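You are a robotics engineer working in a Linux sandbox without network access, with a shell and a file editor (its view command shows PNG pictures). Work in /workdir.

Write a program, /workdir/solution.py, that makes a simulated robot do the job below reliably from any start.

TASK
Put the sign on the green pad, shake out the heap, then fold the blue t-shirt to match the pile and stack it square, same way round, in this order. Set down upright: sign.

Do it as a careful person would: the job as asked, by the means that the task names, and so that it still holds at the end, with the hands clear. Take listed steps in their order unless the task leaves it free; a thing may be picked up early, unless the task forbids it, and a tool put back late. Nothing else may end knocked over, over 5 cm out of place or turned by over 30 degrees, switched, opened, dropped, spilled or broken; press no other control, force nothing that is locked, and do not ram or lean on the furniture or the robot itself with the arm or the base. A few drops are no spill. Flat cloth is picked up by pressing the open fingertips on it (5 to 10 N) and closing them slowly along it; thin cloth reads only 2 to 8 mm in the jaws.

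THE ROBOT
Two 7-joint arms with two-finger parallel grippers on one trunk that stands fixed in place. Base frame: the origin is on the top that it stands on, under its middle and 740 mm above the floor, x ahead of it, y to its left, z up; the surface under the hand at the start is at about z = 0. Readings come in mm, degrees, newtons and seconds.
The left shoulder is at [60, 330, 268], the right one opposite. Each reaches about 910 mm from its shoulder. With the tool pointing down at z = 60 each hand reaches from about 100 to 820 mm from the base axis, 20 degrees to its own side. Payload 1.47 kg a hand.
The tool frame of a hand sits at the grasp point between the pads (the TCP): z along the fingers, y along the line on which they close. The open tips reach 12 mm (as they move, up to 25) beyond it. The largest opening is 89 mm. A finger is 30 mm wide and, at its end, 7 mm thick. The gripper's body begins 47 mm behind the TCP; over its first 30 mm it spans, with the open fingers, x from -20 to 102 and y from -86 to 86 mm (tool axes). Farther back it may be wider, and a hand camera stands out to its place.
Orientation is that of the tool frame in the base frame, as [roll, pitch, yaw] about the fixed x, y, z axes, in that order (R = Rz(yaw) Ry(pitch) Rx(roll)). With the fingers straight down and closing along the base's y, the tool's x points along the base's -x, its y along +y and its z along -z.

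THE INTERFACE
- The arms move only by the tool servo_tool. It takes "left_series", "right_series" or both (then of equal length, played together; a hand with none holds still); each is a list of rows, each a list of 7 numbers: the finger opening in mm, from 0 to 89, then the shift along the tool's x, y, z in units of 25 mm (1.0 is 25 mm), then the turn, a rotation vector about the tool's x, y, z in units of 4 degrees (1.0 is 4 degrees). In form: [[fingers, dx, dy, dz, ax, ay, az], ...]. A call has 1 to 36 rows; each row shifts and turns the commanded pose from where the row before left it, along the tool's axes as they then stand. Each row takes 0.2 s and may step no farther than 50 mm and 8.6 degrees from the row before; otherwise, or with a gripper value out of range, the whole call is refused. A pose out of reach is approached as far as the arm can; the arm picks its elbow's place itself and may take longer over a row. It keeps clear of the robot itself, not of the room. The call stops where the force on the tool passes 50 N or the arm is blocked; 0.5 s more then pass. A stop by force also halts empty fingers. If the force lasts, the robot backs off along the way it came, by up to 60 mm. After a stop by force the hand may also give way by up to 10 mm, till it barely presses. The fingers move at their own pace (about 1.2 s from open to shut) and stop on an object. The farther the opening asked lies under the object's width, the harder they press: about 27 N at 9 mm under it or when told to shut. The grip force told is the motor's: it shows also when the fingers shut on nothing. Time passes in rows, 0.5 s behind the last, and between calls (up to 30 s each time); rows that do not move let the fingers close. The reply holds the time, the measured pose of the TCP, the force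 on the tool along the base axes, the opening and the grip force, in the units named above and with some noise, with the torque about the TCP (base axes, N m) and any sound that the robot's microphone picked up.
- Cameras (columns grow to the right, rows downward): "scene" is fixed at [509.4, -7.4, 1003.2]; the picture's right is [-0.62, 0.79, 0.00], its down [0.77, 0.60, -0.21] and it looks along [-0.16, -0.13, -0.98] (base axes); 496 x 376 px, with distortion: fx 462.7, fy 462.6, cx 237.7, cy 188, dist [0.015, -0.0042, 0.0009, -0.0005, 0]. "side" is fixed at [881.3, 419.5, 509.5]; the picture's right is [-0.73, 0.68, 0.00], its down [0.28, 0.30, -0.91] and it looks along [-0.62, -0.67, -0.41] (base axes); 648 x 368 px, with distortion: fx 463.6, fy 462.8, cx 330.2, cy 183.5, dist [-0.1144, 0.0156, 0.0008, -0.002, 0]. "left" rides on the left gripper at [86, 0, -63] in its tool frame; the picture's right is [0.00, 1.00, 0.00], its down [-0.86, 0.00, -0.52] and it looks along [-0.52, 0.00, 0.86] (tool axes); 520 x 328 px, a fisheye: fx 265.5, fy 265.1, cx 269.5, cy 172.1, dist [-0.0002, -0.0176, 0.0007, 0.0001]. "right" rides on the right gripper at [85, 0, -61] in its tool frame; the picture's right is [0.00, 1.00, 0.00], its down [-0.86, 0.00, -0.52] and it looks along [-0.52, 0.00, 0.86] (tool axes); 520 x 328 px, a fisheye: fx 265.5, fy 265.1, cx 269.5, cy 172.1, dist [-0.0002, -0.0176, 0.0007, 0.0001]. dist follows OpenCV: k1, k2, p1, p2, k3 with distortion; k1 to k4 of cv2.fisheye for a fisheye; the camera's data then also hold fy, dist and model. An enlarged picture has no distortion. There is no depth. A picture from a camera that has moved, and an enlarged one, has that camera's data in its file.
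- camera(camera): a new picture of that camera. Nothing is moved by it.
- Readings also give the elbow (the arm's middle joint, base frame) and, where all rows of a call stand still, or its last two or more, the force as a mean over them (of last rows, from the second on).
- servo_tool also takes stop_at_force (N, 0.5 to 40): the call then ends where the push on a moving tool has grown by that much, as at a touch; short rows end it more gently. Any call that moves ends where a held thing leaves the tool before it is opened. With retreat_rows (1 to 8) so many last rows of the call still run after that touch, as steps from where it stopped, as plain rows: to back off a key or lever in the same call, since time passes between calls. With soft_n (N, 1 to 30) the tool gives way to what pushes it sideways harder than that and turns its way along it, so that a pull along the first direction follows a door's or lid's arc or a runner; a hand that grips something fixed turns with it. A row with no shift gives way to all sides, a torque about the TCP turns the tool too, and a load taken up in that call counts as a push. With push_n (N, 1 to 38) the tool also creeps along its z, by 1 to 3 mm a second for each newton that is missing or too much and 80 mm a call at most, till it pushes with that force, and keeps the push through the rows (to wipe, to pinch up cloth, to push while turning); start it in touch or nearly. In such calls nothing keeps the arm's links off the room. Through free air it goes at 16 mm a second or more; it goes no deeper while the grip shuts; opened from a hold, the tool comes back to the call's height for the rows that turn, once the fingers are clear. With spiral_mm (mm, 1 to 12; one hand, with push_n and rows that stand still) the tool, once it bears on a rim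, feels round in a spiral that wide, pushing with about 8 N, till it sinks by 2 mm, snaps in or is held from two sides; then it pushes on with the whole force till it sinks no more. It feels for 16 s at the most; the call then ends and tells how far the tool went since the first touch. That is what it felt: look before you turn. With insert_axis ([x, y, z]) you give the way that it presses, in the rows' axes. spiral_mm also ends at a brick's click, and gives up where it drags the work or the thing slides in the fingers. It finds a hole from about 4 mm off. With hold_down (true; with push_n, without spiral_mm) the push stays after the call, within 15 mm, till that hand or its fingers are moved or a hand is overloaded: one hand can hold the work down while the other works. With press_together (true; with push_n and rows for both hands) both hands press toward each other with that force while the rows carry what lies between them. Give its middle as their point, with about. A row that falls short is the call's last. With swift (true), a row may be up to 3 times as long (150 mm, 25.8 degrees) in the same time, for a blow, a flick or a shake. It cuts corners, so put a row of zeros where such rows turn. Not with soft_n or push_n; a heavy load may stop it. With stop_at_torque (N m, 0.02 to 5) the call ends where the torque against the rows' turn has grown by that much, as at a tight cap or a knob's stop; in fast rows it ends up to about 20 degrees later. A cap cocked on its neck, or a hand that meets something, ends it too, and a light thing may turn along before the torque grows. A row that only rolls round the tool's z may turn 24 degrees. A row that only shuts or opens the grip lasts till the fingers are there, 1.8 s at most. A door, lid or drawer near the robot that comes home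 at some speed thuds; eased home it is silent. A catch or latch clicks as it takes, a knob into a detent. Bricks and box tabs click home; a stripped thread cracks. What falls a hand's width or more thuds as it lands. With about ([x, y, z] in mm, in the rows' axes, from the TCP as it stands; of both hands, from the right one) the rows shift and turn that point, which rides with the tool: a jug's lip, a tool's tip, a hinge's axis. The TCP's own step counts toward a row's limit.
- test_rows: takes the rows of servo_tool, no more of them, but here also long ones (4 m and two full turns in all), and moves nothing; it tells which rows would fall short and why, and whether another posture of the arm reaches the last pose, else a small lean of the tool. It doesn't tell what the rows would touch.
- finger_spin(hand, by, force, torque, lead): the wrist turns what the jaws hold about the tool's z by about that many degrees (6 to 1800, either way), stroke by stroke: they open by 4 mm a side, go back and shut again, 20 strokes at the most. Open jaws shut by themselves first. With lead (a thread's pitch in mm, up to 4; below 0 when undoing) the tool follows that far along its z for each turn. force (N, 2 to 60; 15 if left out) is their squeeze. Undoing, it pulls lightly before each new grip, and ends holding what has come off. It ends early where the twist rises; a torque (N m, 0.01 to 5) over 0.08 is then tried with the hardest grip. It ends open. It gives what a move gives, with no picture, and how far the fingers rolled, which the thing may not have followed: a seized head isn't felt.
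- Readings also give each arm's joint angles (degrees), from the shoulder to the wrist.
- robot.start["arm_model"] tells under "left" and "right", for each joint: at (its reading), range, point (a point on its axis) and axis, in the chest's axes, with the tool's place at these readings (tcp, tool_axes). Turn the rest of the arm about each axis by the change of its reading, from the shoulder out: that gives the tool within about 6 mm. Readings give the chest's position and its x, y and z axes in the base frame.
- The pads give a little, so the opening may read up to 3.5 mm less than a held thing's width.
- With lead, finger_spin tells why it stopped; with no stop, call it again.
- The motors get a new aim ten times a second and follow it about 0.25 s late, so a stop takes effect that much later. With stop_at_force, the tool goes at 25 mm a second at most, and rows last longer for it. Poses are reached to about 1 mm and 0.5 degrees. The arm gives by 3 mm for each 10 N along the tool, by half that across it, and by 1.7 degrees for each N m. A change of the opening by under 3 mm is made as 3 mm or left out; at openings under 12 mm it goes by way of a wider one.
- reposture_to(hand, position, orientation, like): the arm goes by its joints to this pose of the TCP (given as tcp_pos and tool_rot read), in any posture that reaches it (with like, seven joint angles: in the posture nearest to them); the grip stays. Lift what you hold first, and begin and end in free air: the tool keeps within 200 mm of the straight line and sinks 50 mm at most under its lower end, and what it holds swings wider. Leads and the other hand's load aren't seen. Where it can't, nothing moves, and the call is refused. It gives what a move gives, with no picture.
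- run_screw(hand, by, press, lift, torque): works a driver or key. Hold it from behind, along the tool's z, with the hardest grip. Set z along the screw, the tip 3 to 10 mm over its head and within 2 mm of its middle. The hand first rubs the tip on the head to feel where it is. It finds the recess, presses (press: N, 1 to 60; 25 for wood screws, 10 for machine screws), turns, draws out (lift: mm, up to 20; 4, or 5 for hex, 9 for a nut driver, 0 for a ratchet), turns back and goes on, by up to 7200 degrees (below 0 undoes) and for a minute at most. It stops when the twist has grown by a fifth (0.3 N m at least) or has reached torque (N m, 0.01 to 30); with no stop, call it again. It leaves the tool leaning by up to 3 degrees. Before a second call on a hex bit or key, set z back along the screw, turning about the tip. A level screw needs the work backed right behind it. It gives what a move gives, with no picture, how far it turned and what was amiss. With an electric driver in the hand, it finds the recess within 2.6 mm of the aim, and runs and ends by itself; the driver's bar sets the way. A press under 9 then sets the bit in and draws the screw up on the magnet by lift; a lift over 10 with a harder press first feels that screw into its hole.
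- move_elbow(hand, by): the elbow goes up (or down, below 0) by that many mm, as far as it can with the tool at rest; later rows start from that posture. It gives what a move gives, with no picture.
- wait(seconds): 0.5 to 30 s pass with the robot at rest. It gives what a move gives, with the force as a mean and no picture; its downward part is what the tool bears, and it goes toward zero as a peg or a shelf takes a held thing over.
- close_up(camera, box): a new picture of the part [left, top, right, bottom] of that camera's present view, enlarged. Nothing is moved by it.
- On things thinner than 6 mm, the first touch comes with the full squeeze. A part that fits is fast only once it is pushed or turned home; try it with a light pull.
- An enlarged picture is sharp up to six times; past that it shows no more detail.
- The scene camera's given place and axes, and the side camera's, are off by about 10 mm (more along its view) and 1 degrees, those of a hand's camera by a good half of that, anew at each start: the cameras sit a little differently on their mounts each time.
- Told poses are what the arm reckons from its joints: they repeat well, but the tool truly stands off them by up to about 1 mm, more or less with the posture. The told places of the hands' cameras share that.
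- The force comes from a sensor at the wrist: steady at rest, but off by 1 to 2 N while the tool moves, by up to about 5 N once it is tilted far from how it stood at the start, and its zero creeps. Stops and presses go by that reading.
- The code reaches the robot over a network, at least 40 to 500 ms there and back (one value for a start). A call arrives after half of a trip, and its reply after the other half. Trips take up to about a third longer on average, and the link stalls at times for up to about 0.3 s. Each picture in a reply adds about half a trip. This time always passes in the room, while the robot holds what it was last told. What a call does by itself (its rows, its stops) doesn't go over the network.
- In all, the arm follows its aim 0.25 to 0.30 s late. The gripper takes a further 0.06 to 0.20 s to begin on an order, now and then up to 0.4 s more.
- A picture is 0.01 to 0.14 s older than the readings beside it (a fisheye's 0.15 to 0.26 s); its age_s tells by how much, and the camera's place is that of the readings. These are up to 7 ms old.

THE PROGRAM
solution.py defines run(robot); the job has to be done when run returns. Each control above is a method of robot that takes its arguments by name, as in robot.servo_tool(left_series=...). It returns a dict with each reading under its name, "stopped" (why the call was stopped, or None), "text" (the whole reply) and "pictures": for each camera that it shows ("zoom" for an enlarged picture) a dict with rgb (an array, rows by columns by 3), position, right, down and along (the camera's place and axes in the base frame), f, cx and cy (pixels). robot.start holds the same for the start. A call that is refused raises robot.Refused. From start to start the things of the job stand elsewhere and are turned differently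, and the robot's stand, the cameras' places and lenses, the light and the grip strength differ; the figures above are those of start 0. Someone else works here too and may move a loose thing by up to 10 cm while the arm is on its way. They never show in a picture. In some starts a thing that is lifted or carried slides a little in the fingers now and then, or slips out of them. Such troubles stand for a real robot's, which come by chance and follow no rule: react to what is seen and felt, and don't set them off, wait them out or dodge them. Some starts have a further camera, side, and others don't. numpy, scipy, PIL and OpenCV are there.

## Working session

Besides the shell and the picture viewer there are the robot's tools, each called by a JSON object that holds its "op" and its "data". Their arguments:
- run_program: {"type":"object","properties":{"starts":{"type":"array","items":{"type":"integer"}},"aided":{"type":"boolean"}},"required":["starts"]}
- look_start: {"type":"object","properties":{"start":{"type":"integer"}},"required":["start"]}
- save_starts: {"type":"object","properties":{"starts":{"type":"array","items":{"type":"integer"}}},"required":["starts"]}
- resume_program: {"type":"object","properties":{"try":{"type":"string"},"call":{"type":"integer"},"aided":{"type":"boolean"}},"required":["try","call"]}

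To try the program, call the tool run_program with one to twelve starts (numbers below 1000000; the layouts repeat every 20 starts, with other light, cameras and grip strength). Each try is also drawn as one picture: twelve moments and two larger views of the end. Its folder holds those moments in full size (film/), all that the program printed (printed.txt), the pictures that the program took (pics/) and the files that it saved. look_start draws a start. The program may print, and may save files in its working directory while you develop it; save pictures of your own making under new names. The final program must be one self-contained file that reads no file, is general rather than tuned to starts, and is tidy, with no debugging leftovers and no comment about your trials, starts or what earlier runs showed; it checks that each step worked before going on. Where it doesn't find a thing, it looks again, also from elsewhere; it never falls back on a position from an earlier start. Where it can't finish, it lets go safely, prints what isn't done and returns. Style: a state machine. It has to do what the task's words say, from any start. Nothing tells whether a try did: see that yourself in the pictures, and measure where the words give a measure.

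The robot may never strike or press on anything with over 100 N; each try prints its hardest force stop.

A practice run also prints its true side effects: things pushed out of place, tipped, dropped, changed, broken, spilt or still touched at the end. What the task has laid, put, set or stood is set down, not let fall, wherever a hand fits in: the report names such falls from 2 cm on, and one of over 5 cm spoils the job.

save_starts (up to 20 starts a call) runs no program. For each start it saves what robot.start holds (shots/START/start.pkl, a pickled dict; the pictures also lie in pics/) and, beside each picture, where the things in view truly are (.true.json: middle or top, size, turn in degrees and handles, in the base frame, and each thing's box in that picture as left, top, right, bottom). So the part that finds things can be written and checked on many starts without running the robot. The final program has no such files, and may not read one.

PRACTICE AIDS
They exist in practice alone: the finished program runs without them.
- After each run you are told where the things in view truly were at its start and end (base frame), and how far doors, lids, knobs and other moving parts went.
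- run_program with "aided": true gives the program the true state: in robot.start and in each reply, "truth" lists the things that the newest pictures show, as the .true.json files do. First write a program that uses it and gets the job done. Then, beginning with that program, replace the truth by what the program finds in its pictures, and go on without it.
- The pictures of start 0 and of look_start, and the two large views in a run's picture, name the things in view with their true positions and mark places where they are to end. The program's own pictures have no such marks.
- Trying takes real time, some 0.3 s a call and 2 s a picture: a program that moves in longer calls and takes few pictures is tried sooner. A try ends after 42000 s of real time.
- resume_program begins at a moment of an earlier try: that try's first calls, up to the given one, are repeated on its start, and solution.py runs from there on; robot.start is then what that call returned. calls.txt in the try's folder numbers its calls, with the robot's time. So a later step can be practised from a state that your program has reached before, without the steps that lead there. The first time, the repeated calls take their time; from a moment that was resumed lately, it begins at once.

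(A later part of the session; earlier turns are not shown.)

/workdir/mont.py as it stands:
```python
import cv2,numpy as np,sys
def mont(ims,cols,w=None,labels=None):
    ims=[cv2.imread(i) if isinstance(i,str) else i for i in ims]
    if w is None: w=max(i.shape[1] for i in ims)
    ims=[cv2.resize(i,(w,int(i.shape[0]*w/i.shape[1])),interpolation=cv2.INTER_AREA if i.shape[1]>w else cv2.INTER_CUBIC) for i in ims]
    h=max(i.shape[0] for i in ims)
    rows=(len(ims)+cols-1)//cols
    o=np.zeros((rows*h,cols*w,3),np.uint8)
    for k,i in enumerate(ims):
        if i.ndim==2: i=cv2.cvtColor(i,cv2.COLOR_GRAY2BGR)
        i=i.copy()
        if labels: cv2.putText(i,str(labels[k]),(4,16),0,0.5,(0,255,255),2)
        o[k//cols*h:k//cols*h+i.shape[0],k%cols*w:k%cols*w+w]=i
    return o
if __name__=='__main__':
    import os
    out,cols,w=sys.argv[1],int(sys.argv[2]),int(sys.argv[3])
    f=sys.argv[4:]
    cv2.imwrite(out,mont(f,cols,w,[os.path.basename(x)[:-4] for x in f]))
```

```bash
cd /workdir && cat src/dev.py e6.py mock.py tools.py
```

```text
import pickle, os, sys, re, json, time
T0 = time.time()
START = int(re.search(r"start(\d+)", os.getcwd()).group(1)) if "start" in os.getcwd() else 0
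MOCK = os.getcwd().startswith("/tmp")
class Rec:
    """records every call for development"""
    def __init__(self, robot, limit=1e9):
        self._r = robot; self.start = robot.start; self.Refused = robot.Refused; self.log = []; self.limit = limit
        self._save("start", {}, robot.start)
    def _save(self, name, kw, r):
        self.log.append((name, kw, {k: ({c: {a: b for a, b in p.items() if a != "rgb"} for c, p in v.items()} if k == "pictures" else v) for k, v in r.items()}, time.time() - T0))
        pickle.dump(self.log, open("rec.pkl", "wb"))
        for c, p in r.get("pictures", {}).items():
            os.makedirs("raw", exist_ok=True)
            pickle.dump(p, open(f"raw/{len(self.log)-1:03d}_{c}.pkl", "wb"))
        for t in r.get("truth", None) or []:
            if name == "camera" and t.get("name", "").startswith("blue"):
                say(f"   #{len(self.log)-1} truth", np.array(t["own_corners"]).astype(int).tolist(), "neck", np.array(t["neck"]).astype(int).tolist(), "top", t["top_z"], "open", t["lies_open"])
    def __getattr__(self, name):
        if name.startswith("__"): raise AttributeError(name)
        def f(**kw):
            if time.time() - T0 > self.limit or os.path.exists("/workdir/STOP") or (not MOCK and len(os.listdir("/workdir/flags")) >= BATCH): raise TimeoutError
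            r = getattr(self._r, name)(**kw); self._save(name, kw, r); return r
        return f
LOGF = open("log.txt", "w")
def say(*x):
    print(*x, file=LOGF, flush=True)
def log(a, tag, hands=HANDS):
    r = a.last
    say(f" #{len(a.robot.log)-1} {sys._getframe(2).f_code.co_name} real {time.time()-T0:.0f} t={r.get('time')}", (r.get('stopped') or '')[:70], *[l[:230] for l in r["text"].split("\n") if "reach" in l or "sound" in l],
        *[f"| {h[0]} {a.measured(h, a.aim[h][3]).round().astype(int).tolist()} F{r.get(h+'_force')} w{r.get(h+'_gripper_width')}" for h in hands])
def keep(job, name):
    os.makedirs("states", exist_ok=True)
    d = {k: v for k, v in job.__dict__.items() if k not in ("arms", "eyes", "cameras")}
    plain = lambda v: ("Box", v.centre, v.size, v.heading) if isinstance(v, Box) else v
    pickle.dump(dict(job={k: plain(v) for k, v in d.items() if not isinstance(v, (Lie, Cloth)) and not callable(v)}, aim=job.arms.aim, grip=job.arms.grip, fix=job.eyes.fix, table=job.eyes.table, mount=job.eyes.mount),
                open(f"states/{len(job.arms.robot.log)-1:03d}_{name}.pkl", "wb"))
def restore(robot, path):
    s = pickle.load(open(path, "rb"))
    job = Job.__new__(Job); job.arms = Arms(robot); job.eyes = Eyes.__new__(Eyes); job.eyes.arms = job.arms
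    job.__dict__.update({k: Box(*v[1:]) if isinstance(v, tuple) and v and isinstance(v[0], str) and v[0] == "Box" else v for k, v in s["job"].items()})
    job.cloth = job.lie = None
    job.arms.aim, job.arms.grip = s["aim"], s["grip"]
    job.eyes.fix, job.eyes.table, job.eyes.mount = s["fix"], s["table"], s["mount"]
    return job
def drive(job, state, stop=()):
    while state and state.__name__ not in stop:
        name = state.__name__
        job.visits[name] = job.visits.get(name, 0) + 1
        say("==", name, job.visits[name]); keep(job, name)
        if job.visits[name] > 7: break
        try: state = state()
        except Slipped: say("SLIPPED"); state = job.recover
def guarded(f):
    def run(robot):
        try: f(robot)
        except TimeoutError: say("TIMEOUT"); print("timeout")
        except Exception as e:
            import traceback; say(traceback.format_exc()); print("EXC", repr(e)[:100])
            if MOCK: raise
        flag(None)
    return run
BATCH = 6
def flag(job):
    if not MOCK: open(f"/workdir/flags/{START}", "w").close()
def peek(job):
    r = job.arms.robot
    try: r.camera(camera="side")
    except r.Refused: r.camera(camera="scene")
def picture(job, view):
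    n = len(job.arms.robot.log) - 1; c, l = job.cloth, job.lie
    if c: say(f"   #{n} cloth area {area(c.mask):.0f} ink {area(c.ink):.0f}", *([f"lie {l.origin.round()} turn {wrap(l.turn):.1f} score {l.score:.0f} stray {l.stray:.0f} up {l.face_up} hem {l.shows((0, -LENGTH), 200):.2f} seam {l.shows((-198, -82), 70):.2f}"] if l else []))
    u, w, br = np.moveaxis(view.tone + vec(-.6, -.19, 5.0), -1, 0); r = br - (u + w) / 3
    im = np.ascontiguousarray(np.clip(np.exp(np.stack([r + u, r + w, r], -1)) - 4, 0, 255).astype(np.uint8))
    P = lambda p: tuple(np.rint(cell(p)[::-1]).astype(int).tolist())
    if c:
        for p, f in zip(c.outline, c.free): cv2.circle(im, P(p), 0, (255, 255, 255) if f else (255, 0, 255), -1)
    if l:
        for p, m in zip(l.place(MODEL), l.met): cv2.circle(im, P(p), 1, (0, 255, 0) if m else (0, 0, 255), -1)
    os.makedirs("seen", exist_ok=True); cv2.imwrite(f"seen/{n:03d}.png", im[40:380, 210:660][::-1, ::-1])
V = dict(jaw=50, closing=(50, 50, 36, 24, 12, 0, 0), follow=0, seam=190, tilt=0, lift=225, full=False, inset=38, twists=(-10, 0), lag=8, ahead=120)
V.update({0: dict(),
          1: dict(seam=165, full=True, twists=(-160, 20), lag=0, inset=42, closing=(50, 50, 25, 0)),
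          4: dict(seam=145, tilt=0, lift=245, ahead=0, jaw=40, closing=(40, 40, 20, 0)),
          2: dict(follow=1, seam=190, tilt=8, lift=205, twists=(-160, 20), lag=0, inset=42),
          3: dict(follow=0, seam=165, tilt=5, full=True, ahead=60, closing=(50, 50, 30, 12, 0)),
          7: dict(follow=1, seam=165, jaw=40, closing=(40, 40, 28, 14, 0), inset=30)}[START])
@guarded
def run(robot):
    robot = Rec(robot, 6600)
    job = Job(robot); say(V)
    drive(job, job.survey)
"""kinematic mock with a crude renderer and a scripted cloth"""
import sys,os,pickle,json,shutil,numpy as np,cv2
from scipy.spatial.transform import Rotation as Ro
st=int(sys.argv[1]); shutil.rmtree(f'/tmp/m/start{st}',ignore_errors=True); os.makedirs(f'/tmp/m/start{st}'); os.chdir(f'/tmp/m/start{st}')
G={}; exec(open(sys.argv[2] if len(sys.argv)>2 else '/workdir/solution.py').read(),G)
S=pickle.load(open(f'/workdir/shots/{st%20}/start.pkl','rb'))
tr={}
for f in ('scene','side','right'):
    for t in json.load(open(f'/workdir/shots/{st%20}/pics/000_{f}.true.json'))['things']: tr.setdefault(t['name'],t)
turned,vec,OUT=G['turned'],G['vec'],G['OUTLINE']; L=G['LENGTH']
rng=np.random.default_rng(st)
def rect(c,s,yaw): return np.array(c[:2])+turned(vec([1,1],[-1,1],[-1,-1],[1,-1])*s[:2]/2,yaw)
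def layer(items):
    im=np.zeros((2000,1400,4),np.uint8)
    for poly,col in items:
        if len(poly)==3 and np.isscalar(poly[0]): cv2.circle(im,(int(poly[0]+300),int(poly[1]+1100)),int(poly[2]),(*col,255),-1)
        else: cv2.fillPoly(im,[np.rint(np.asarray(poly)+[300,1100]).astype(np.int32)],(*col,255))
    return im
BLUE=(52,78,118)
def clip(poly,n,d):
    out=[]
    for p,q in zip(poly,np.roll(poly,-1,0)):
        a,b=p@n-d,q@n-d
        if a<=0: out.append(p)
        if a*b<0: out.append(p+(q-p)*a/(a-b))
    return np.array(out)
def shirt(poly,o,t):
    P=lambda q:o+turned(q,t); c=P(vec(0,-240))
    return [(P(poly),BLUE),(P(vec([-60,-160],[60,-160],[60,-185],[-60,-185])),(200,200,195)),((*c,46),(200,200,195)),((*c,38),BLUE),((*c,17),(225,130,40))]
class R:
    Refused=ValueError; start=S
    def __init__(s):
        s.p={h:np.array(S[h+'_tcp_pos']) for h in('left','right')}; s.R={h:Ro.from_euler('xyz',S[h+'_tool_rot'],degrees=True).as_matrix() for h in s.p}; s.t=0
        s.w={h:89. for h in s.p}; s.stage=0; s.held=False; s.sign=[np.array(tr['sign']['centre'][:2]),tr['sign']['yaw'],0]; s.mount={}; s.rays={}
        for h in s.p:
            c=G['Camera'](S['pictures'][h]); s.mount[h]=(s.R[h].T@(c.pos-s.p[h]),c.axes@s.R[h],rng.normal(size=6)*[.45,.45,.45,4,4,4])
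            v,u=np.indices(c.rgb.shape[:2]); u=(u-c.c[0])/c.f[0]; v=(v-c.c[1])/c.f[1]; r=np.hypot(u,v)+1e-9; t=r.copy(); k=c.dist
            for _ in range(8): t=r/np.polyval([k[3],k[2],k[1],k[0],1],t*t)
            s.rays[h]=np.stack([u/r*np.sin(t),v/r*np.sin(t),np.cos(t)],-1)
    def tip(s,h): return s.p[h]+25*s.R[h][:,2]
    def rep(s,txt=''):
        r=dict(S); r.pop('pictures'); r['text']=txt; r['time']=round(s.t,1); r['stopped']=None
        for h in s.p:
            r[h+'_tcp_pos']=s.p[h].tolist(); r[h+'_tool_rot']=Ro.from_matrix(s.R[h]).as_euler('xyz',degrees=True).tolist()
            r[h+'_gripper_width']=25.5 if s.held and h=='right' else max(s.w[h],4.); r[h+'_grasp_force']=25 if r[h+'_gripper_width']>s.w[h] else 0
        return r
    def servo_tool(s,swift=False,**k):
        txt=''; assert not (swift and 'push_n' in k)
        for h in s.p:
            rows=k.get(h+'_series') or []
            assert len(rows)<=36
            for x in rows:
                m=3 if swift else 1
                assert np.linalg.norm(x[1:4])*25<=50*m and np.linalg.norm(x[4:])*4<=8.6*m and 0<=x[0]<=89,(x,swift)
                s.p[h]=s.p[h]+s.R[h]@np.array(x[1:4])*25; s.R[h]=s.R[h]@Ro.from_rotvec(np.array(x[4:])*4,degrees=True).as_matrix(); s.w[h]=x[0]
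                z=s.R[h][:,2]; w=s.p[h]-247*z-G['SHOULDER'][h]; al=w@z; d=np.hypot(al,np.linalg.norm(w-al*z)-76)
                if d>640: txt+=f'{h} reach {d:.0f} {s.tip(h).round()} '
                if s.tip(h)[2]<-.5: txt+=f'reach BELOW {h} '
                if h=='right':
                    if s.held and x[0]>26: s.held=False; s.sign=[s.tip(h)[:2],G['heading'](s.R[h][:,0]),6]
                    elif x[0]<25 and np.linalg.norm(s.tip(h)-[*s.sign[0],18])<12: s.held=True
            if rows: n=len(rows)
        if 'push_n' in k: s.stage+=1; s.t+=2
        s.t+=n*.2+.9
        return s.rep(txt)
    def scene(s):
        p=tr.get('folded tour t-shirt',dict(centre=[375,-426,35],yaw=91)); pad=tr['green pad']; o=np.array(p['centre'][:2])+turned(vec(0,186),p['yaw'])
        folded=lambda:clip(clip(clip(OUT,vec(1,0),143),vec(-1,0),143),vec(0,-1),372)
        st=s.stage; O=vec(440-60*(st>3),415)
        if st==0: cloth=[((386,15,105),BLUE),(rect((450,110),vec(110,70),50),BLUE)]
        elif st==1: cloth=[(vec([380,-60],[410,-60],[470,150],[470,450],[330,450],[330,30],[370,20]),BLUE)]
        elif st==2: cloth=shirt(clip(OUT,G['unit']((390,-516)),G['unit']((390,-516))@vec(300,-240)),vec(160,215),53)
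        elif st==3: cloth=shirt(clip(OUT,vec(-1,0),215),O,0)
        elif st==4: cloth=shirt(clip(OUT,vec(-1,0),143),O,0)
        elif st==5: cloth=shirt(clip(clip(OUT,vec(-1,0),143),vec(1,0),143),O,0)
        else: cloth=[]
        if st in(3,4): cloth[0]=(clip(cloth[0][0],vec(1,0),662),BLUE)
        sg=[] if s.held else [(s.sign[2]+z,layer([(rect(s.sign[0],vec(80,26),s.sign[1]),(190,55,50))])) for z in(0,10,20,30,40)]
        out=[(0,layer([(vec([-140,-900],[655,-900],[655,510],[-140,510]),(200,165,108))])),(3,layer(cloth)),(6,layer([(rect(pad['top'],vec(130,56),pad['yaw']),(85,130,95))])),
             *sg,(20,layer(shirt(folded(),o+[-6,8],p['yaw']-2))),(37,layer(shirt(folded(),o,p['yaw'])))]
        if st>5: out.append((55,layer(shirt(folded(),o+[4,-3],p['yaw']))))
        return sorted(out,key=lambda x:x[0])
    def camera(s,camera):
        s.t+=.2; pic=dict(S['pictures'][camera])
        if camera in s.p:
            o,ax,f=s.mount[camera]; pic['position']=s.p[camera]+s.R[camera]@o; pic['right'],pic['down'],pic['along']=ax@s.R[camera].T
            c=G['Camera'](pic,f); d=s.rays[camera]@c.axes; im=np.full(d.shape,(140,140,135),np.float32)
            for z,lay in s.scene():
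                q=c.pos+d*((z-c.pos[2])/np.minimum(d[...,2],-1e-3))[...,None]
                m=cv2.remap(lay,(q[...,0]+300).astype(np.float32),(q[...,1]+1100).astype(np.float32),cv2.INTER_LINEAR).astype(np.float32)
                im=im*(1-m[...,3:]/255)+m[...,:3]
            pic['rgb']=np.clip(im+rng.normal(size=im.shape)*2,0,255).astype(np.uint8)
        return dict(stopped=None,text='',pictures={camera:pic})
    def wait(s,seconds): s.t+=seconds; return s.rep()
r=R(); G['run'](r); print('mock end t',round(r.t),'true fix',{h:m[2].round(2).tolist() for h,m in r.mount.items()})
import pickle,glob,os,sys,cv2,json,time,numpy as np
exec(open('/workdir/src/base.py').read()); exec(open('/workdir/src/see.py').read())
from mont import mont
def cam(f,fix=np.zeros(6)):
    c=Camera(pickle.load(open(f,'rb')),fix); c.table=table_tone(c,table_tone(c)); return c
def ortho(c,z=0,x=(-200,800),y=(-700,800),s=1.5,grid=True):
    xs=np.arange(x[1],x[0],-s); ys=np.arange(y[1],y[0],-s)
    X,Y=np.meshgrid(xs,ys,indexing='ij')
    uv=c.project(np.stack([X,Y,np.full_like(X,z)],-1)).astype(np.float32)
    im=cv2.remap(np.ascontiguousarray(c.rgb[...,::-1]),uv[...,0],uv[...,1],cv2.INTER_CUBIC)
    if grid:
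        for gx in range(int(np.ceil(x[0]/100))*100,x[1],100):
            for gy in range(int(np.ceil(y[0]/100))*100,y[1],100):
                p=(int((y[1]-gy)/s),int((x[1]-gx)/s)); cv2.circle(im,p,2,(0,255,255) if gx and gy else (0,0,255),-1)
    return im
def sheet(run,pat,out='v/a.jpg',cols=3,w=600):
    fs=[f for f in sorted(glob.glob(f'/workdir/runs/{run}/raw/*.pkl')) if any(p in os.path.basename(f) for p in pat) and '000_' not in f]
    cv2.imwrite(out,mont([np.ascontiguousarray(pickle.load(open(f,'rb'))['rgb'][...,::-1]) for f in fs],cols,w,[os.path.basename(f)[:-4] for f in fs]))
def draw(view,cloth=None,lie=None,pts=(),crop=(60,760,-620,560),s=1.0):
    u,w,br=np.moveaxis(view.tone+vec(-.6,-.19,5.0),-1,0); r=br-(u+w)/3
    im=np.clip(np.exp(np.stack([r+u,r+w,r],-1))-4,0,255).astype(np.uint8)
    im=np.ascontiguousarray(cv2.resize(im,None,fx=s,fy=s,interpolation=cv2.INTER_CUBIC))
    P=lambda p:tuple(np.rint((cell(p)[::-1]+.5)*s-.5).astype(int).tolist())
    if cloth is not None:
        for p,f in zip(cloth.outline,cloth.free): cv2.circle(im,P(p),1 if s>1.4 else 0,(255,255,255) if f else (255,0,255),-1)
    if lie is not None:
        for p,m in zip(lie.place(MODEL),lie.met): cv2.circle(im,P(p),1,(0,255,0) if m else (0,0,255),-1)
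    for k,p in enumerate(pts): cv2.circle(im,P(p),4,(0,255,255) if k==0 else (255,255,0),1)
    a=P((crop[0],crop[2])); b=P((crop[1],crop[3]))
    return np.ascontiguousarray(im[a[1]:b[1],a[0]:b[0]][::-1,::-1])
def fixes(run):
    return pickle.load(open(sorted(glob.glob(f'/workdir/runs/{run}/states/*'))[-1],'rb'))
def cams(run,*idx):
    s=fixes(run); out=[]
    for i in idx:
        f=glob.glob(f'/workdir/runs/{run}/raw/{i:03d}_*.pkl')[0]; h=f[:-4].split('_')[-1]
        c=Camera(pickle.load(open(f,'rb')),s['fix'].get(h,np.zeros(6))); c.table=table_tone(c,s['table'].get(h)); out.append(c)
    return out
def cloth_of(run,*idx,z=4):
    s=fixes(run)['job']; cs=cams(run,*idx); view=TopView(cs,z); on=GRID[...,0]<s['far_edge']; view.bare&=on
    m=blobs(view.blue&on&~Box(*s['pile'][1:]).region(25),5000)[0]
    return cs,view,Cloth(view,m)
```

```bash
cd /workdir && ls runs | tail -14 && cat runs/009_start2/log.txt | cut -c1-260
```

```text
007_start2
007_start3
008_start0
008_start1
008_start10
008_start17
008_start2
008_start3
009_start0
009_start1
009_start2
009_start3
009_start4
009_start7
{'jaw': 50, 'closing': (50, 50, 36, 24, 12, 0, 0), 'follow': 1, 'seam': 190, 'tilt': 8, 'lift': 205, 'full': False, 'inset': 42, 'twists': (-160, 20), 'lag': 0, 'ahead': 120}
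== survey 1
 #1 look_from real 7 t=2.7  | l [340, 200, 560, 0, 23, -11] F[0.3, -0.6, 0.1] w88.7 | r [340, -379, 560, 0, 25, -4] F[0.0, 0.0, 0.2] w88.7
   #2 truth [[279, 32, 9], [382, 67, 1], [288, -62, 8], [299, 109, 1]] neck [480, 11, 4] top 131.0 open 0.12
   #3 truth [[279, 32, 9], [382, 67, 1], [288, -62, 8], [299, 109, 1]] neck [480, 11, 4] top 131.0 open 0.12
pad [ 582. -345.] [126.  48.] -90.0 pile [ 374. -424.] [364. 288.] 0.0
 #4 look_from real 20 t=5.5  | l [332, 8, 370, 20, 23, -15] F[0.2, -0.4, 0.2] w88.7 | r [412, -422, 480, 50, -7, 32] F[0.3, -0.1, 0.4] w88.7
   #5 truth [[279, 32, 9], [382, 67, 1], [288, -62, 8], [299, 109, 1]] neck [480, 11, 4] top 131.0 open 0.12
   #6 truth [[279, 32, 9], [382, 67, 1], [288, -62, 8], [299, 109, 1]] neck [480, 11, 4] top 131.0 open 0.12
 #7 look_from real 30 t=8.1  | l [392, 28, 511, -20, 34, -11] F[0.0, -1.0, 0.5] w88.7 | r [333, -592, 280, 20, 43, 4] F[0.4, -0.5, 0.3] w88.7
   #8 truth [[279, 32, 9], [382, 67, 1], [288, -62, 8], [299, 109, 1]] neck [480, 11, 4] top 131.0 open 0.12
   #9 truth [[279, 32, 9], [382, 67, 1], [288, -62, 8], [299, 109, 1]] neck [480, 11, 4] top 131.0 open 0.12
 #10 look_from real 39 t=10.4  | l [393, 7, 440, -45, 26, -68] F[2.4, -1.0, -1.2] w88.7 | r [412, -422, 200, 0, 8, 0] F[-0.3, 0.0, 0.2] w88.7
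   #11 truth [[279, 32, 9], [382, 67, 1], [288, -62, 8], [299, 109, 1]] neck [480, 11, 4] top 131.0 open 0.12
   #12 truth [[279, 32, 9], [382, 67, 1], [288, -62, 8], [299, 109, 1]] neck [480, 11, 4] top 131.0 open 0.12
 #13 look_from real 50 t=12.4  | l [472, -83, 280, -60, 34, -51] F[1.5, -1.1, -0.9] w88.7 | r [403, -462, 300, -55, -7, -28] F[-0.1, -0.1, 0.5] w88.7
   #14 truth [[279, 32, 9], [382, 67, 1], [288, -62, 8], [299, 109, 1]] neck [480, 11, 4] top 131.0 open 0.12
   #15 truth [[279, 32, 9], [382, 67, 1], [288, -62, 8], [299, 109, 1]] neck [480, 11, 4] top 131.0 open 0.12
 #16 look_from real 60 t=14.9  | l [453, -3, 310, -115, -41, -65] F[3.4, -0.1, -2.7] w88.7 | r [433, -402, 370, -100, 33, -18] F[-0.1, -0.6, 0.1] w88.7
   #17 truth [[279, 32, 9], [382, 67, 1], [288, -62, 8], [299, 109, 1]] neck [480, 11, 4] top 131.0 open 0.12
   #18 truth [[279, 32, 9], [382, 67, 1], [288, -62, 8], [299, 109, 1]] neck [480, 11, 4] top 131.0 open 0.12
calib 11 [437.42, -424.08, 36.8, -0.55, 0.37, -0.49, -1.91, -3.53, 6.19, -0.16, -0.12, -0.43, -0.9, -3.5, 2.55] 0.21596967356776986 0.12260150621857861
 #19 look_from real 72 t=17.8  | l [380, 215, 520, -20, 23, -8] F[0.1, -0.6, 0.5] w88.7 | r [372, -413, 430, -15, 23, -6] F[0.2, -0.5, -0.1] w88.7
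   #20 truth [[279, 32, 9], [382, 67, 1], [288, -62, 8], [299, 109, 1]] neck [480, 11, 4] top 131.0 open 0.12
   #21 truth [[279, 32, 9], [382, 67, 1], [288, -62, 8], [299, 109, 1]] neck [480, 11, 4] top 131.0 open 0.12
pad [ 587. -347.] [126.  46.] -90.0 pile [ 380. -425.] [364. 286.] 0.0
far edge 660.0
== fetch_sign 1
 #22 look_from real 85 t=20.5  | r [479, -192, 520, 18, 23, 8] F[0.0, -0.6, -0.3] w88.7
   #23 truth [[279, 32, 9], [382, 67, 1], [288, -62, 8], [299, 109, 1]] neck [480, 11, 4] top 131.0 open 0.12
sign [(array([ 587., -161.]), array([78., 24.]), 78.1)]
 #24 hover real 95 t=23.0  | r [587, -161, 160, 78, 0, 0] F[0.1, 0.1, 0.1] w70.0
   #25 truth [[279, 32, 9], [382, 67, 1], [288, -62, 8], [299, 109, 1]] neck [480, 11, 4] top 131.0 open 0.12
sign [(array([ 586., -162.]), array([78., 26.]), 78.2)]
 #26 fetch_sign real 106 t=24.9  | r [586, -162, 51, 78, 0, 0] F[0.1, -0.1, 0.2] w70.0
 #27 fetch_sign real 113 t=27.0  | r [587, -162, 15, 78, 0, 0] F[0.1, -0.3, 0.2] w70.0
 #28 fetch_sign real 118 t=28.7  | r [586, -162, 15, 78, 0, 0] F[-0.1, 0.0, 0.4] w26.0
== place_sign 1
 #29 place_sign real 146 t=31.7  | r [594, -346, 31, 90, 0, 0] F[1.2, 1.7, -0.5] w26.0
 #30 place_sign real 157 t=32.9 stopped in row 3 (right hand): the force on the tool changed by as muc | r [593, -346, 30, 90, 0, 0] F[0.7, 1.1, 0.3] w26.0
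 #31 leave_sign real 164 t=34.9  | r [593, -347, 75, 90, 0, 0] F[-0.2, 0.1, 0.2] w35.2
== check_sign 1
 #32 hover real 170 t=36.4  | r [593, -347, 160, 90, 0, 0] F[0.0, -0.4, 0.1] w70.4
   #33 truth [[279, 32, 9], [382, 67, 1], [288, -62, 8], [299, 109, 1]] neck [480, 11, 4] top 131.0 open 0.12
sign [(array([ 592., -335.]), array([74., 24.]), -90.0)]
== study 1
 #34 look_from real 182 t=39.0  | l [374, 265, 521, -12, 22, -4] F[-0.2, -0.7, 0.3] w88.7 | r [367, -68, 520, 41, 18, 16] F[0.0, -0.1, 0.1] w70.4
   #35 truth [[279, 32, 9], [382, 67, 1], [288, -62, 8], [299, 109, 1]] neck [480, 11, 4] top 131.0 open 0.12
   #36 truth [[279, 32, 9], [382, 67, 1], [288, -62, 8], [299, 109, 1]] neck [480, 11, 4] top 131.0 open 0.12
   #36 cloth area 36288 ink 0 lie [933. -50.] turn -85.3 score 259 stray 0 up False hem 0.40 seam 0.00
== take_tip 1
tip [311. -65.] 58 twist 58 turn -138
 #37 take_tip real 194 t=41.5  | r [300, -421, 420, -20, 0, 0] F[0.0, -0.4, 0.0] w70.4
 #38 pinch real 230 t=44.6  | l [311, -66, 4, 58, 0, 0] F[-0.1, 0.1, 0.7] w50.0
 #39 pinch real 459 t=48.5  | l [312, -67, 4, 58, 0, 0] F[0.8, 0.2, 5.9] w5.3
== draw_out 1
 #40 carry real 704 t=54.2  | l [425, 63, 1016, -130, 93, -69] F[1.0, -2.0, -2.0] w4.1 | r [330, -401, 420, -10, 0, 0] F[-0.2, -0.2, 0.0] w70.4
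   #41 truth [[489, 36, 277], [401, 21, 517], [432, 69, 1019], [430, 74, 384]] neck [513, 54, 741] top 1033.0 open 0.07
 #42 carry real 900 t=58.6  | l [421, 451, 366, -80, 0, 0] F[0.1, 0.0, -0.5] w3.6
== take_end 1
 #43 look_from real 975 t=60.5  | r [388, -19, 439, 43, 17, 16] F[0.1, -0.6, 0.0] w70.4
   #44 truth [[369, -93, 8], [386, 162, 24], [421, 460, 362], [464, 60, 8]] neck [478, 407, 49] top 384.0 open 0.23
   #44 cloth area 97824 ink 0 lie [ 533. -162.] turn 177.1 score 200 stray 10672 up False hem 0.00 seam 0.00
end [371. -68.] 84
 #45 pinch real 1109 t=63.6  | r [370, -69, 4, -6, 0, 0] F[0.1, -0.6, 0.3] w50.3
 #46 pinch real 1401 t=71.7  | r [372, -69, 4, -6, 0, 0] F[-0.2, 0.1, 5.9] w3.6
== spread 1
 #47 carry real 1528 t=75.2  | l [453, 431, 675, -80, 35, 9] F[-1.0, -1.4, 0.7] w3.6 | r [448, -206, 677, -6, 34, 10] F[0.0, 0.0, -0.7] w3.6
 #48 carry real 1670 t=79.4 stopped in row 18 (right hand): the force on the tool changed by as mu | l [454, 501, 676, -80, 35, 9] F[-1.2, -3.8, 0.6] w3.6 | r [449, -276, 677, -6, 34, 10] F[0.1, 2.5, -0.3] w3.6
span 777
 #49 carry real 1785 t=82.5  | l [450, 496, 681, -80, 35, 15] F[-1.2, -3.4, 0.7] w3.6 | r [450, -276, 681, -6, 36, 5] F[0.1, 1.8, -0.7] w3.6
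   #50 truth [[451, -277, 680], [485, 32, 391], [451, 506, 680], [438, -4, 241]] neck [458, 343, 388] top 708.0 open 0.13
 #51 carry real 1932 t=86.9  | l [629, 492, 25, -80, 0, 0] F[0.2, -1.2, 0.6] w3.6 | r [632, -272, 26, -6, 0, 0] F[-0.1, 0.9, 0.1] w3.6
 #52 let_go real 1994 t=89.2  | l [629, 492, 114, -80, 0, 0] F[-0.2, 0.3, -0.5] w35.5
== take_shoulder 1
 #53 look_from real 2060 t=91.5  | l [317, 140, 480, -37, 17, -12] F[0.4, -0.2, 0.5] w35.5
   #54 truth [[632, -273, 25], [445, 29, 2], [644, 486, 20], [287, -7, 1]] neck [439, 334, 2] top 48.0 open 0.52
   #54 cloth area 150584 ink 8120 lie [424. 341.] turn 41.5 score 550 stray 5176 up True hem 0.00 seam 1.00
 #55 pinch real 2158 t=95.2  | l [346, 142, 5, -48, 0, 0] F[0.2, 0.2, 0.4] w49.6
 #56 pinch real 2273 t=99.1  | l [347, 141, 2, -48, 0, 0] F[1.3, 0.8, 4.8] w3.6
== lay_flat 1
 #57 carry real 2350 t=101.8  | l [492, 318, 643, -90, 30, -1] F[-0.6, -0.7, 0.8] w3.6 | r [468, -177, 715, -48, 43, 16] F[0.0, -0.3, 0.0] w3.6
 #58 carry real 2473 t=104.7  | l [494, 362, 637, -90, 30, -1] F[-0.6, -2.4, 0.6] w3.6 | r [467, -221, 722, -47, 43, 16] F[0.4, 0.9, -0.2] w3.6
span 591
 #59 carry real 2608 t=107.8  | l [494, 361, 637, -90, 30, 2] F[-0.7, -1.7, 0.6] w3.6 | r [467, -219, 721, -47, 45, 12] F[0.3, 0.3, -0.9] w3.6
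   #60 truth [[467, -219, 719], [466, -255, 292], [512, 237, 110], [480, 281, 517]] neck [509, 405, 450] top 741.0 open 0.09
 #61 carry real 2914 t=116.0  | l [242, 372, 18, -90, 0, 0] F[0.4, -1.0, 0.2] w3.6 | r [218, -217, 21, -47, 0, 0] F[0.2, 0.8, 0.3] w3.6
 #62 let_go real 2966 t=118.2  | l [243, 372, 108, -90, 0, 0] F[0.0, 0.0, 0.2] w35.5 | r [218, -217, 110, -47, 0, 0] F[0.0, 0.1, 0.0] w35.5
== study 2
 #63 look_from real 2973 t=120.3  | l [374, 267, 518, -12, 22, -5] F[-0.1, -0.4, 0.8] w35.5 | r [368, -68, 520, 41, 18, 15] F[0.1, -0.6, 0.1] w35.5
   #64 truth [[207, -221, 6], [632, -226, 14], [694, 274, -99], [343, 296, 1]] neck [426, 429, 2] top 26.0 open 0.87
   #65 truth [[207, -221, 6], [632, -226, 14], [694, 274, -99], [343, 296, 1]] neck [426, 429, 2] top 26.0 open 0.87
   #65 cloth area 297432 ink 12264 lie [420. 415.] turn -0.3 score 539 stray 11060 up True hem 1.00 seam 0.00
== take_tip 2
tip [ 203. -219.] 54 twist 54 turn -134
 #66 take_tip real 2982 t=122.9  | r [301, -419, 421, -20, 1, 0] F[-0.7, -0.1, 0.2] w35.5
 #67 pinch real 3004 t=126.1  | l [200, -215, 3, 53, 0, 0] F[0.3, 0.0, 0.9] w49.6
TIMEOUT
```

```bash
cd /workdir && cat t1.py; cat runs/009_start0/log.txt | cut -c1-260 | sed -n 1,200p
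```

```text
from tools import *
ims=[];lab=[]
for s,idx in [(0,(54,)),(0,(57,58)),(1,(54,)),(4,(54,)),(2,(54,)),(7,(54,)),(1,(64,65)),(4,(64,65)),(2,(64,65)),(7,(64,65)),(3,(57,58)),(2,(44,)),(0,(35,36)),(2,(35,36))]:
    cs,view,c=cloth_of(f'009_start{s}',*idx); t=time.process_time(); l=Lie.find(c); t=time.process_time()-t
    a,b=l.at_end(1),l.at_end(-1)
    print(s,idx,'t %.1f'%t,l.origin.round(),'turn %.1f score %.0f stray %.0f spot %.2f neck %.2f seam %.2f hem %.2f cov %.3f'%(l.turn,l.score,l.stray,l.spot_match(),l.shows((0,0),130),l.shows((-200,-59),70),l.shows((0,-LENGTH),200),l.covered(130,-45,-620)),'top',l.local(a.place((-143,-35))).round(),round(a.turn,1),'bot',l.local(b.place((-143,-LENGTH))).round(),round(b.turn,1))
    ims.append(draw(view,c,l,[a.place((-143,-35)),a.place((143,-35)),b.place((-143,-LENGTH)),b.place((143,-LENGTH))],crop=(100,720,-330,560))); lab.append(f'{s}:{idx}')
cv2.imwrite('v/a.jpg',mont(ims[:12],4,445,lab))
{'jaw': 50, 'closing': (50, 50, 36, 24, 12, 0, 0), 'follow': 0, 'seam': 190, 'tilt': 0, 'lift': 225, 'full': False, 'inset': 38, 'twists': (-10, 0), 'lag': 8, 'ahead': 120}
== survey 1
 #1 look_from real 6 t=2.7  | l [340, 199, 560, 0, 23, -11] F[0.0, -0.1, 0.0] w88.7 | r [340, -380, 560, 0, 25, -5] F[-0.9, 0.0, 0.2] w88.7
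   #2 truth [[481, 28, 9], [378, -7, 1], [472, 122, 8], [461, -49, 1]] neck [280, 50, 4] top 131.0 open 0.12
   #3 truth [[481, 28, 9], [378, -7, 1], [472, 122, 8], [461, -49, 1]] neck [280, 50, 4] top 131.0 open 0.12
pad [ 593. -355.] [122.  45.] 88.8 pile [ 390. -419.] [352. 278.] 0.0
 #4 look_from real 19 t=5.5  | l [343, 6, 370, 20, 22, -15] F[-0.1, -0.2, 0.2] w88.7 | r [424, -425, 480, 50, -7, 31] F[-0.4, 1.2, -0.3] w88.7
   #5 truth [[481, 28, 9], [378, -7, 1], [472, 122, 8], [461, -49, 1]] neck [280, 50, 4] top 131.0 open 0.12
   #6 truth [[481, 28, 9], [378, -7, 1], [472, 122, 8], [461, -49, 1]] neck [280, 50, 4] top 131.0 open 0.12
 #7 look_from real 29 t=7.7  | l [403, 26, 511, -20, 34, -11] F[-0.3, -0.1, -0.2] w88.7 | r [343, -594, 280, 20, 43, 4] F[-1.6, 0.1, 0.0] w88.7
   #8 truth [[481, 28, 9], [378, -7, 1], [472, 122, 8], [461, -49, 1]] neck [280, 50, 4] top 131.0 open 0.12
   #9 truth [[481, 28, 9], [378, -7, 1], [472, 122, 8], [461, -49, 1]] neck [280, 50, 4] top 131.0 open 0.12
 #10 look_from real 37 t=9.9  | l [403, 5, 440, -45, 25, -68] F[0.3, -0.4, -0.3] w88.7 | r [423, -425, 200, 0, 8, -1] F[-0.8, -0.4, 0.2] w88.7
   #11 truth [[481, 28, 9], [378, -7, 1], [472, 122, 8], [461, -49, 1]] neck [280, 50, 4] top 131.0 open 0.12
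   #12 truth [[481, 28, 9], [378, -7, 1], [472, 122, 8], [461, -49, 1]] neck [280, 50, 4] top 131.0 open 0.12
 #13 look_from real 46 t=11.9  | l [483, -85, 279, -60, 33, -51] F[0.1, -0.2, -0.4] w88.7 | r [413, -465, 301, -55, -7, -27] F[0.4, -0.6, 0.4] w88.7
   #14 truth [[481, 28, 9], [378, -7, 1], [472, 122, 8], [461, -49, 1]] neck [280, 50, 4] top 131.0 open 0.12
   #15 truth [[481, 28, 9], [378, -7, 1], [472, 122, 8], [461, -49, 1]] neck [280, 50, 4] top 131.0 open 0.12
 #16 look_from real 58 t=14.3  | l [463, -5, 310, -115, -40, -65] F[1.1, -0.8, 0.2] w88.7 | r [443, -405, 370, -100, 32, -17] F[-1.0, -0.5, 0.1] w88.7
   #17 truth [[481, 28, 9], [378, -7, 1], [472, 122, 8], [461, -49, 1]] neck [280, 50, 4] top 131.0 open 0.12
   #18 truth [[481, 28, 9], [378, -7, 1], [472, 122, 8], [461, -49, 1]] neck [280, 50, 4] top 131.0 open 0.12
calib 11 [437.83, -418.51, 36.14, -0.1, -0.14, 0.1, 1.93, -2.21, 2.21, 0.43, 0.15, 0.15, -4.25, 3.5, -15.48] 0.516797528974223 0.19730826220642794
 #19 look_from real 70 t=17.3  | l [380, 214, 521, -20, 23, -8] F[-0.3, 0.0, 0.2] w88.7 | r [388, -410, 430, -13, 23, -6] F[-0.9, -0.3, 0.2] w88.7
   #20 truth [[481, 28, 9], [378, -7, 1], [472, 122, 8], [461, -49, 1]] neck [280, 50, 4] top 131.0 open 0.12
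   #21 truth [[481, 28, 9], [378, -7, 1], [472, 122, 8], [461, -49, 1]] neck [280, 50, 4] top 131.0 open 0.12
pad [ 592. -347.] [126.  48.] -90.0 pile [ 383. -414.] [362. 288.] 0.0
far edge 658.0
== fetch_sign 1
 #22 look_from real 84 t=19.9  | r [480, -193, 519, 18, 23, 7] F[-1.1, 0.0, -0.1] w88.7
   #23 truth [[481, 28, 9], [378, -7, 1], [472, 122, 8], [461, -49, 1]] neck [280, 50, 4] top 131.0 open 0.12
sign [(array([ 574., -145.]), array([79., 24.]), -74.1)]
 #24 hover real 95 t=22.5  | r [574, -145, 159, 106, 0, 0] F[-0.2, 0.0, 0.1] w70.0
   #25 truth [[481, 28, 9], [378, -7, 1], [472, 122, 8], [461, -49, 1]] neck [280, 50, 4] top 131.0 open 0.12
sign [(array([ 575., -147.]), array([78., 26.]), -74.1)]
 #26 fetch_sign real 105 t=24.4  | r [574, -147, 51, 106, 0, 0] F[-0.3, -0.1, 0.1] w70.0
 #27 fetch_sign real 111 t=26.6  | r [574, -147, 14, 106, 0, 0] F[0.0, 0.0, 0.4] w70.0
 #28 fetch_sign real 120 t=29.0  | r [574, -147, 14, 106, 0, 0] F[-0.2, 0.0, 0.3] w26.0
== place_sign 1
 #29 place_sign real 135 t=32.3  | r [597, -347, 29, 90, 0, 0] F[-0.2, 0.2, -0.5] w26.0
 #30 place_sign real 145 t=34.3 stopped in row 7 (right hand): the force on the tool changed by as muc | r [598, -347, 20, 90, 0, 0] F[-0.2, 0.3, 0.5] w26.0
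 #31 leave_sign real 154 t=36.8  | r [597, -348, 75, 90, 0, 0] F[0.2, 0.2, -0.1] w35.2
== check_sign 1
 #32 hover real 159 t=38.3  | r [597, -348, 160, 90, 0, 0] F[-0.3, 0.2, -0.2] w70.4
   #33 truth [[481, 28, 9], [378, -7, 1], [472, 122, 8], [461, -49, 1]] neck [280, 50, 4] top 131.0 open 0.12
sign [(array([ 598., -348.]), array([76., 24.]), -90.0)]
== study 1
 #34 look_from real 169 t=40.9  | l [374, 265, 520, -12, 22, -4] F[-0.4, -0.4, 0.2] w88.7 | r [365, -69, 520, 41, 18, 16] F[-1.2, 0.5, 0.1] w70.4
   #35 truth [[481, 28, 9], [378, -7, 1], [472, 122, 8], [461, -49, 1]] neck [280, 50, 4] top 131.0 open 0.12
   #36 truth [[481, 28, 9], [378, -7, 1], [472, 122, 8], [461, -49, 1]] neck [280, 50, 4] top 131.0 open 0.12
   #36 cloth area 37036 ink 1100 lie [-176.  104.] turn 94.4 score 252 stray 0 up False hem 0.44 seam 0.00
== take_tip 1
tip [443. 124.] -117 twist -27 turn 43
 #37 take_tip real 182 t=43.4  | r [298, -421, 419, -20, 0, 1] F[0.1, -0.1, -0.3] w70.4
 #38 pinch real 210 t=46.1  | l [443, 122, 6, -27, 0, 0] F[-0.4, 0.2, 1.9] w50.0
 #39 pinch real 413 t=49.1  | l [444, 121, 7, -27, 0, 0] F[-0.7, -1.2, 6.2] w6.8
== draw_out 1
 #40 carry real 667 t=54.5  | l [423, 59, 1017, -34, 93, -69] F[-0.1, -0.8, -1.6] w6.8 | r [329, -401, 419, -10, 0, 0] F[0.0, 0.2, 0.2] w70.4
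   #41 truth [[354, 86, 292], [430, 6, 525], [417, 73, 1040], [473, 38, 385]] neck [372, 24, 732] top 1052.0 open 0.06
 #42 carry real 843 t=58.9  | l [420, 449, 369, 16, 0, 0] F[-0.4, 0.1, -0.2] w6.5
== take_end 1
 #43 look_from real 930 t=60.8  | r [386, -20, 440, 43, 18, 17] F[-1.0, 0.4, 0.0] w70.0
   #44 truth [[430, -18, 3], [426, 308, 7], [445, 463, 371], [368, 135, 3]] neck [442, 465, 56] top 389.0 open 0.2
   #44 cloth area 82744 ink 0 lie [191. 691.] turn 6.1 score 181 stray 3960 up False hem 0.00 seam 0.00
end [433.  10.] 90
 #45 pinch real 1068 t=63.9  | r [431, 9, 5, 0, 0, 0] F[-0.5, -0.1, 0.1] w50.0
 #46 pinch real 1365 t=71.8  | r [432, 11, 3, 0, 1, 0] F[-0.7, 0.8, 6.6] w4.1
== spread 1
 #47 carry real 1483 t=75.1  | l [451, 396, 677, 16, 35, 6] F[-0.9, -0.9, -0.3] w6.5 | r [453, -175, 677, 0, 33, 13] F[-1.5, 0.8, -0.7] w3.6
 #48 carry real 1651 t=79.8 stopped in row 19 (right hand): the force on the tool changed by as mu | l [451, 475, 677, 16, 35, 6] F[-0.8, -2.9, -0.8] w6.5 | r [453, -256, 676, 0, 33, 13] F[-1.5, 3.1, -0.8] w4.1
span 731
 #49 carry real 1777 t=83.0  | l [450, 474, 681, 16, 34, 12] F[-0.7, -3.0, -0.5] w6.5 | r [450, -254, 680, 0, 35, 7] F[-1.6, 3.0, -0.9] w4.1
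   #50 truth [[452, -254, 679], [480, 65, 419], [469, 485, 699], [441, 20, 226]] neck [460, 361, 389] top 712.0 open 0.13
 #51 carry real 1930 t=87.3  | l [628, 473, 27, 16, 0, 0] F[0.1, -1.6, 0.9] w6.5 | r [628, -250, 27, -1, 0, 0] F[0.2, 1.6, 0.3] w4.1
 #52 let_go real 2010 t=90.4  | l [628, 472, 116, 16, 0, 0] F[-0.2, -0.3, 0.3] w35.5
== take_shoulder 1
 #53 look_from real 2069 t=92.7  | l [316, 141, 479, -37, 17, -12] F[-0.3, -0.3, 0.0] w35.5
   #54 truth [[627, -251, 23], [475, 65, 2], [648, 504, 8], [272, 22, 1]] neck [457, 353, 2] top 47.0 open 0.51
   #54 cloth area 148616 ink 9360 lie [712. 520.] turn -21.9 score 454 stray 300 up True hem 0.50 seam 0.00
 #55 let_go real 2124 t=96.4  | r [628, -251, 115, -1, 0, 0] F[0.0, -0.1, 0.1] w35.5
== study 2
 #56 look_from real 2129 t=98.4  | l [373, 267, 519, -12, 22, -4] F[-0.5, -0.2, 0.2] w35.5 | r [368, -69, 520, 40, 19, 15] F[-1.1, 0.7, -0.2] w35.5
   #57 truth [[636, -266, 2], [475, 65, 2], [648, 504, 8], [272, 22, 1]] neck [457, 353, 2] top 41.0 open 0.52
   #58 truth [[636, -266, 2], [475, 65, 2], [648, 504, 8], [272, 22, 1]] neck [457, 353, 2] top 41.0 open 0.52
   #58 cloth area 166216 ink 9548 lie [383. 376.] turn 43.0 score 449 stray 3552 up True hem 0.00 seam 0.24
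== take_tip 2
tip [643. 482.] -127 twist -37 turn 53
 #59 take_tip real 2141 t=101.2  | r [298, -421, 421, -20, 0, 0] F[-0.3, 0.3, 0.4] w35.5
 #60 pinch real 2161 t=104.1  | l [643, 487, 7, -37, 0, 0] F[0.0, 0.2, 0.8] w49.6
 #61 pinch real 2281 t=108.0  | l [644, 485, 5, -37, 0, 0] F[-1.0, -0.7, 5.1] w4.4
== draw_out 2
 #62 carry real 2576 t=114.9  | l [423, 58, 1017, -34, 92, -69] F[-0.3, -1.0, -1.0] w4.4 | r [329, -401, 421, -10, 0, 0] F[-0.4, 0.1, 0.1] w35.5
   #63 truth [[511, 43, 254], [380, 1, 497], [430, 54, 1011], [361, 23, 345]] neck [429, 154, 686] top 1041.0 open 0.07
 #64 carry real 2768 t=119.4  | l [421, 449, 369, 16, 0, 0] F[-0.3, -0.3, -0.5] w4.1
== take_end 2
 #65 look_from real 2858 t=122.1  | r [390, -21, 441, 43, 17, 16] F[-1.3, 0.3, 0.0] w35.5
   #66 truth [[511, -40, 2], [379, 160, 24], [412, 447, 364], [378, 79, 1]] neck [401, 415, 31] top 384.0 open 0.23
   #66 cloth area 92212 ink 260 lie [279. 579.] turn 1.1 score 307 stray 2356 up False hem 0.12 seam 0.00
end [490. -45.] 136
 #67 pinch real 2938 t=125.0  | r [491, -47, 6, 46, 0, 0] F[-0.8, -0.2, 2.1] w50.0
 #68 pinch real 3050 t=128.4  | r [492, -46, 7, 46, 0, 0] F[-0.3, 0.3, 6.1] w4.8
== spread 2
TIMEOUT
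```

```bash
cd /workdir && python3 t1.py
```

```text
0 (54,) t 0.6 [440. 359.] turn 38.9 score 796 stray 2476 spot 0.25 neck 0.94 seam 1.00 hem 0.00 cov 0.561 top [-139.  -34.] 36.8 bot [-105. -642.] 46.9
0 (57, 58) t 0.6 [439. 361.] turn 39.5 score 870 stray 2600 spot 0.29 neck 0.88 seam 1.00 hem 0.00 cov 0.587 top [-141.  -36.] 37.1 bot [-117. -642.] 46.0
1 (54,) t 0.5 [400. 348.] turn 48.6 score 973 stray 0 spot 0.87 neck 1.00 seam 1.00 hem 0.00 cov 0.603 top [-131.  -34.] 47.1 bot [-138. -661.] 51.1
4 (54,) t 0.5 [399. 348.] turn 48.7 score 1153 stray 0 spot 0.99 neck 1.00 seam 1.00 hem 0.00 cov 0.604 top [-145.  -36.] 49.0 bot [-136. -674.] 50.1
2 (54,) t 0.5 [423. 341.] turn 44.2 score 961 stray 1688 spot 0.95 neck 1.00 seam 1.00 hem 0.00 cov 0.584 top [-139.  -38.] 44.5 bot [-167. -656.] 42.1
7 (54,) t 0.5 [407. 337.] turn 43.9 score 1168 stray 0 spot 1.00 neck 1.00 seam 1.00 hem 0.00 cov 0.594 top [-141.  -37.] 44.5 bot [-149. -670.] 43.3
1 (64, 65) t 0.6 [421. 439.] turn -1.7 score 1186 stray 0 spot 1.00 neck 1.00 seam 0.35 hem 1.00 cov 1.000 top [-146.  -39.] 0.5 bot [-144. -672.] -1.8
4 (64, 65) t 0.6 [431. 457.] turn -1.7 score 813 stray 0 spot 1.00 neck 1.00 seam 0.18 hem 0.74 cov 1.000 top [-150.  -53.] 2.8 bot [-149. -665.] -2.4
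2 (64, 65) t 0.6 [416. 442.] turn 0.2 score 1319 stray 0 spot 0.99 neck 1.00 seam 0.47 hem 1.00 cov 1.000 top [-134.  -28.] -1.7 bot [-143. -674.] 0.5
7 (64, 65) t 0.6 [403. 465.] turn 3.2 score 1158 stray 0 spot 0.99 neck 0.97 seam 0.18 hem 1.00 cov 1.000 top [-124.  -27.] -0.3 bot [-140. -673.] 3.5
3 (57, 58) t 0.3 [507. -25.] turn 97.9 score 181 stray 7868 spot 0.00 neck 0.50 seam 0.82 hem 0.00 cov 0.380 top [-139.  -34.] 95.2 bot [-143. -672.] 97.9
2 (44,) t 0.3 [515. 286.] turn -82.9 score 324 stray 7136 spot 0.00 neck 0.79 seam 0.00 hem 0.00 cov 0.305 top [-149.  -36.] -82.0 bot [-143. -672.] -82.9
0 (35, 36) t 0.2 [392. 315.] turn -51.7 score 281 stray 0 spot 0.00 neck 0.00 seam 0.00 hem 0.00 cov 0.007 top [-139.  -43.] -50.9 bot [-143. -672.] -51.7
2 (35, 36) t 0.2 [ 366. -265.] turn 128.5 score 317 stray 0 spot 0.00 neck 0.00 seam 0.00 hem 0.00 cov 0.004 top [-136.  -49.] 129.8 bot [-143. -672.] 128.5
```

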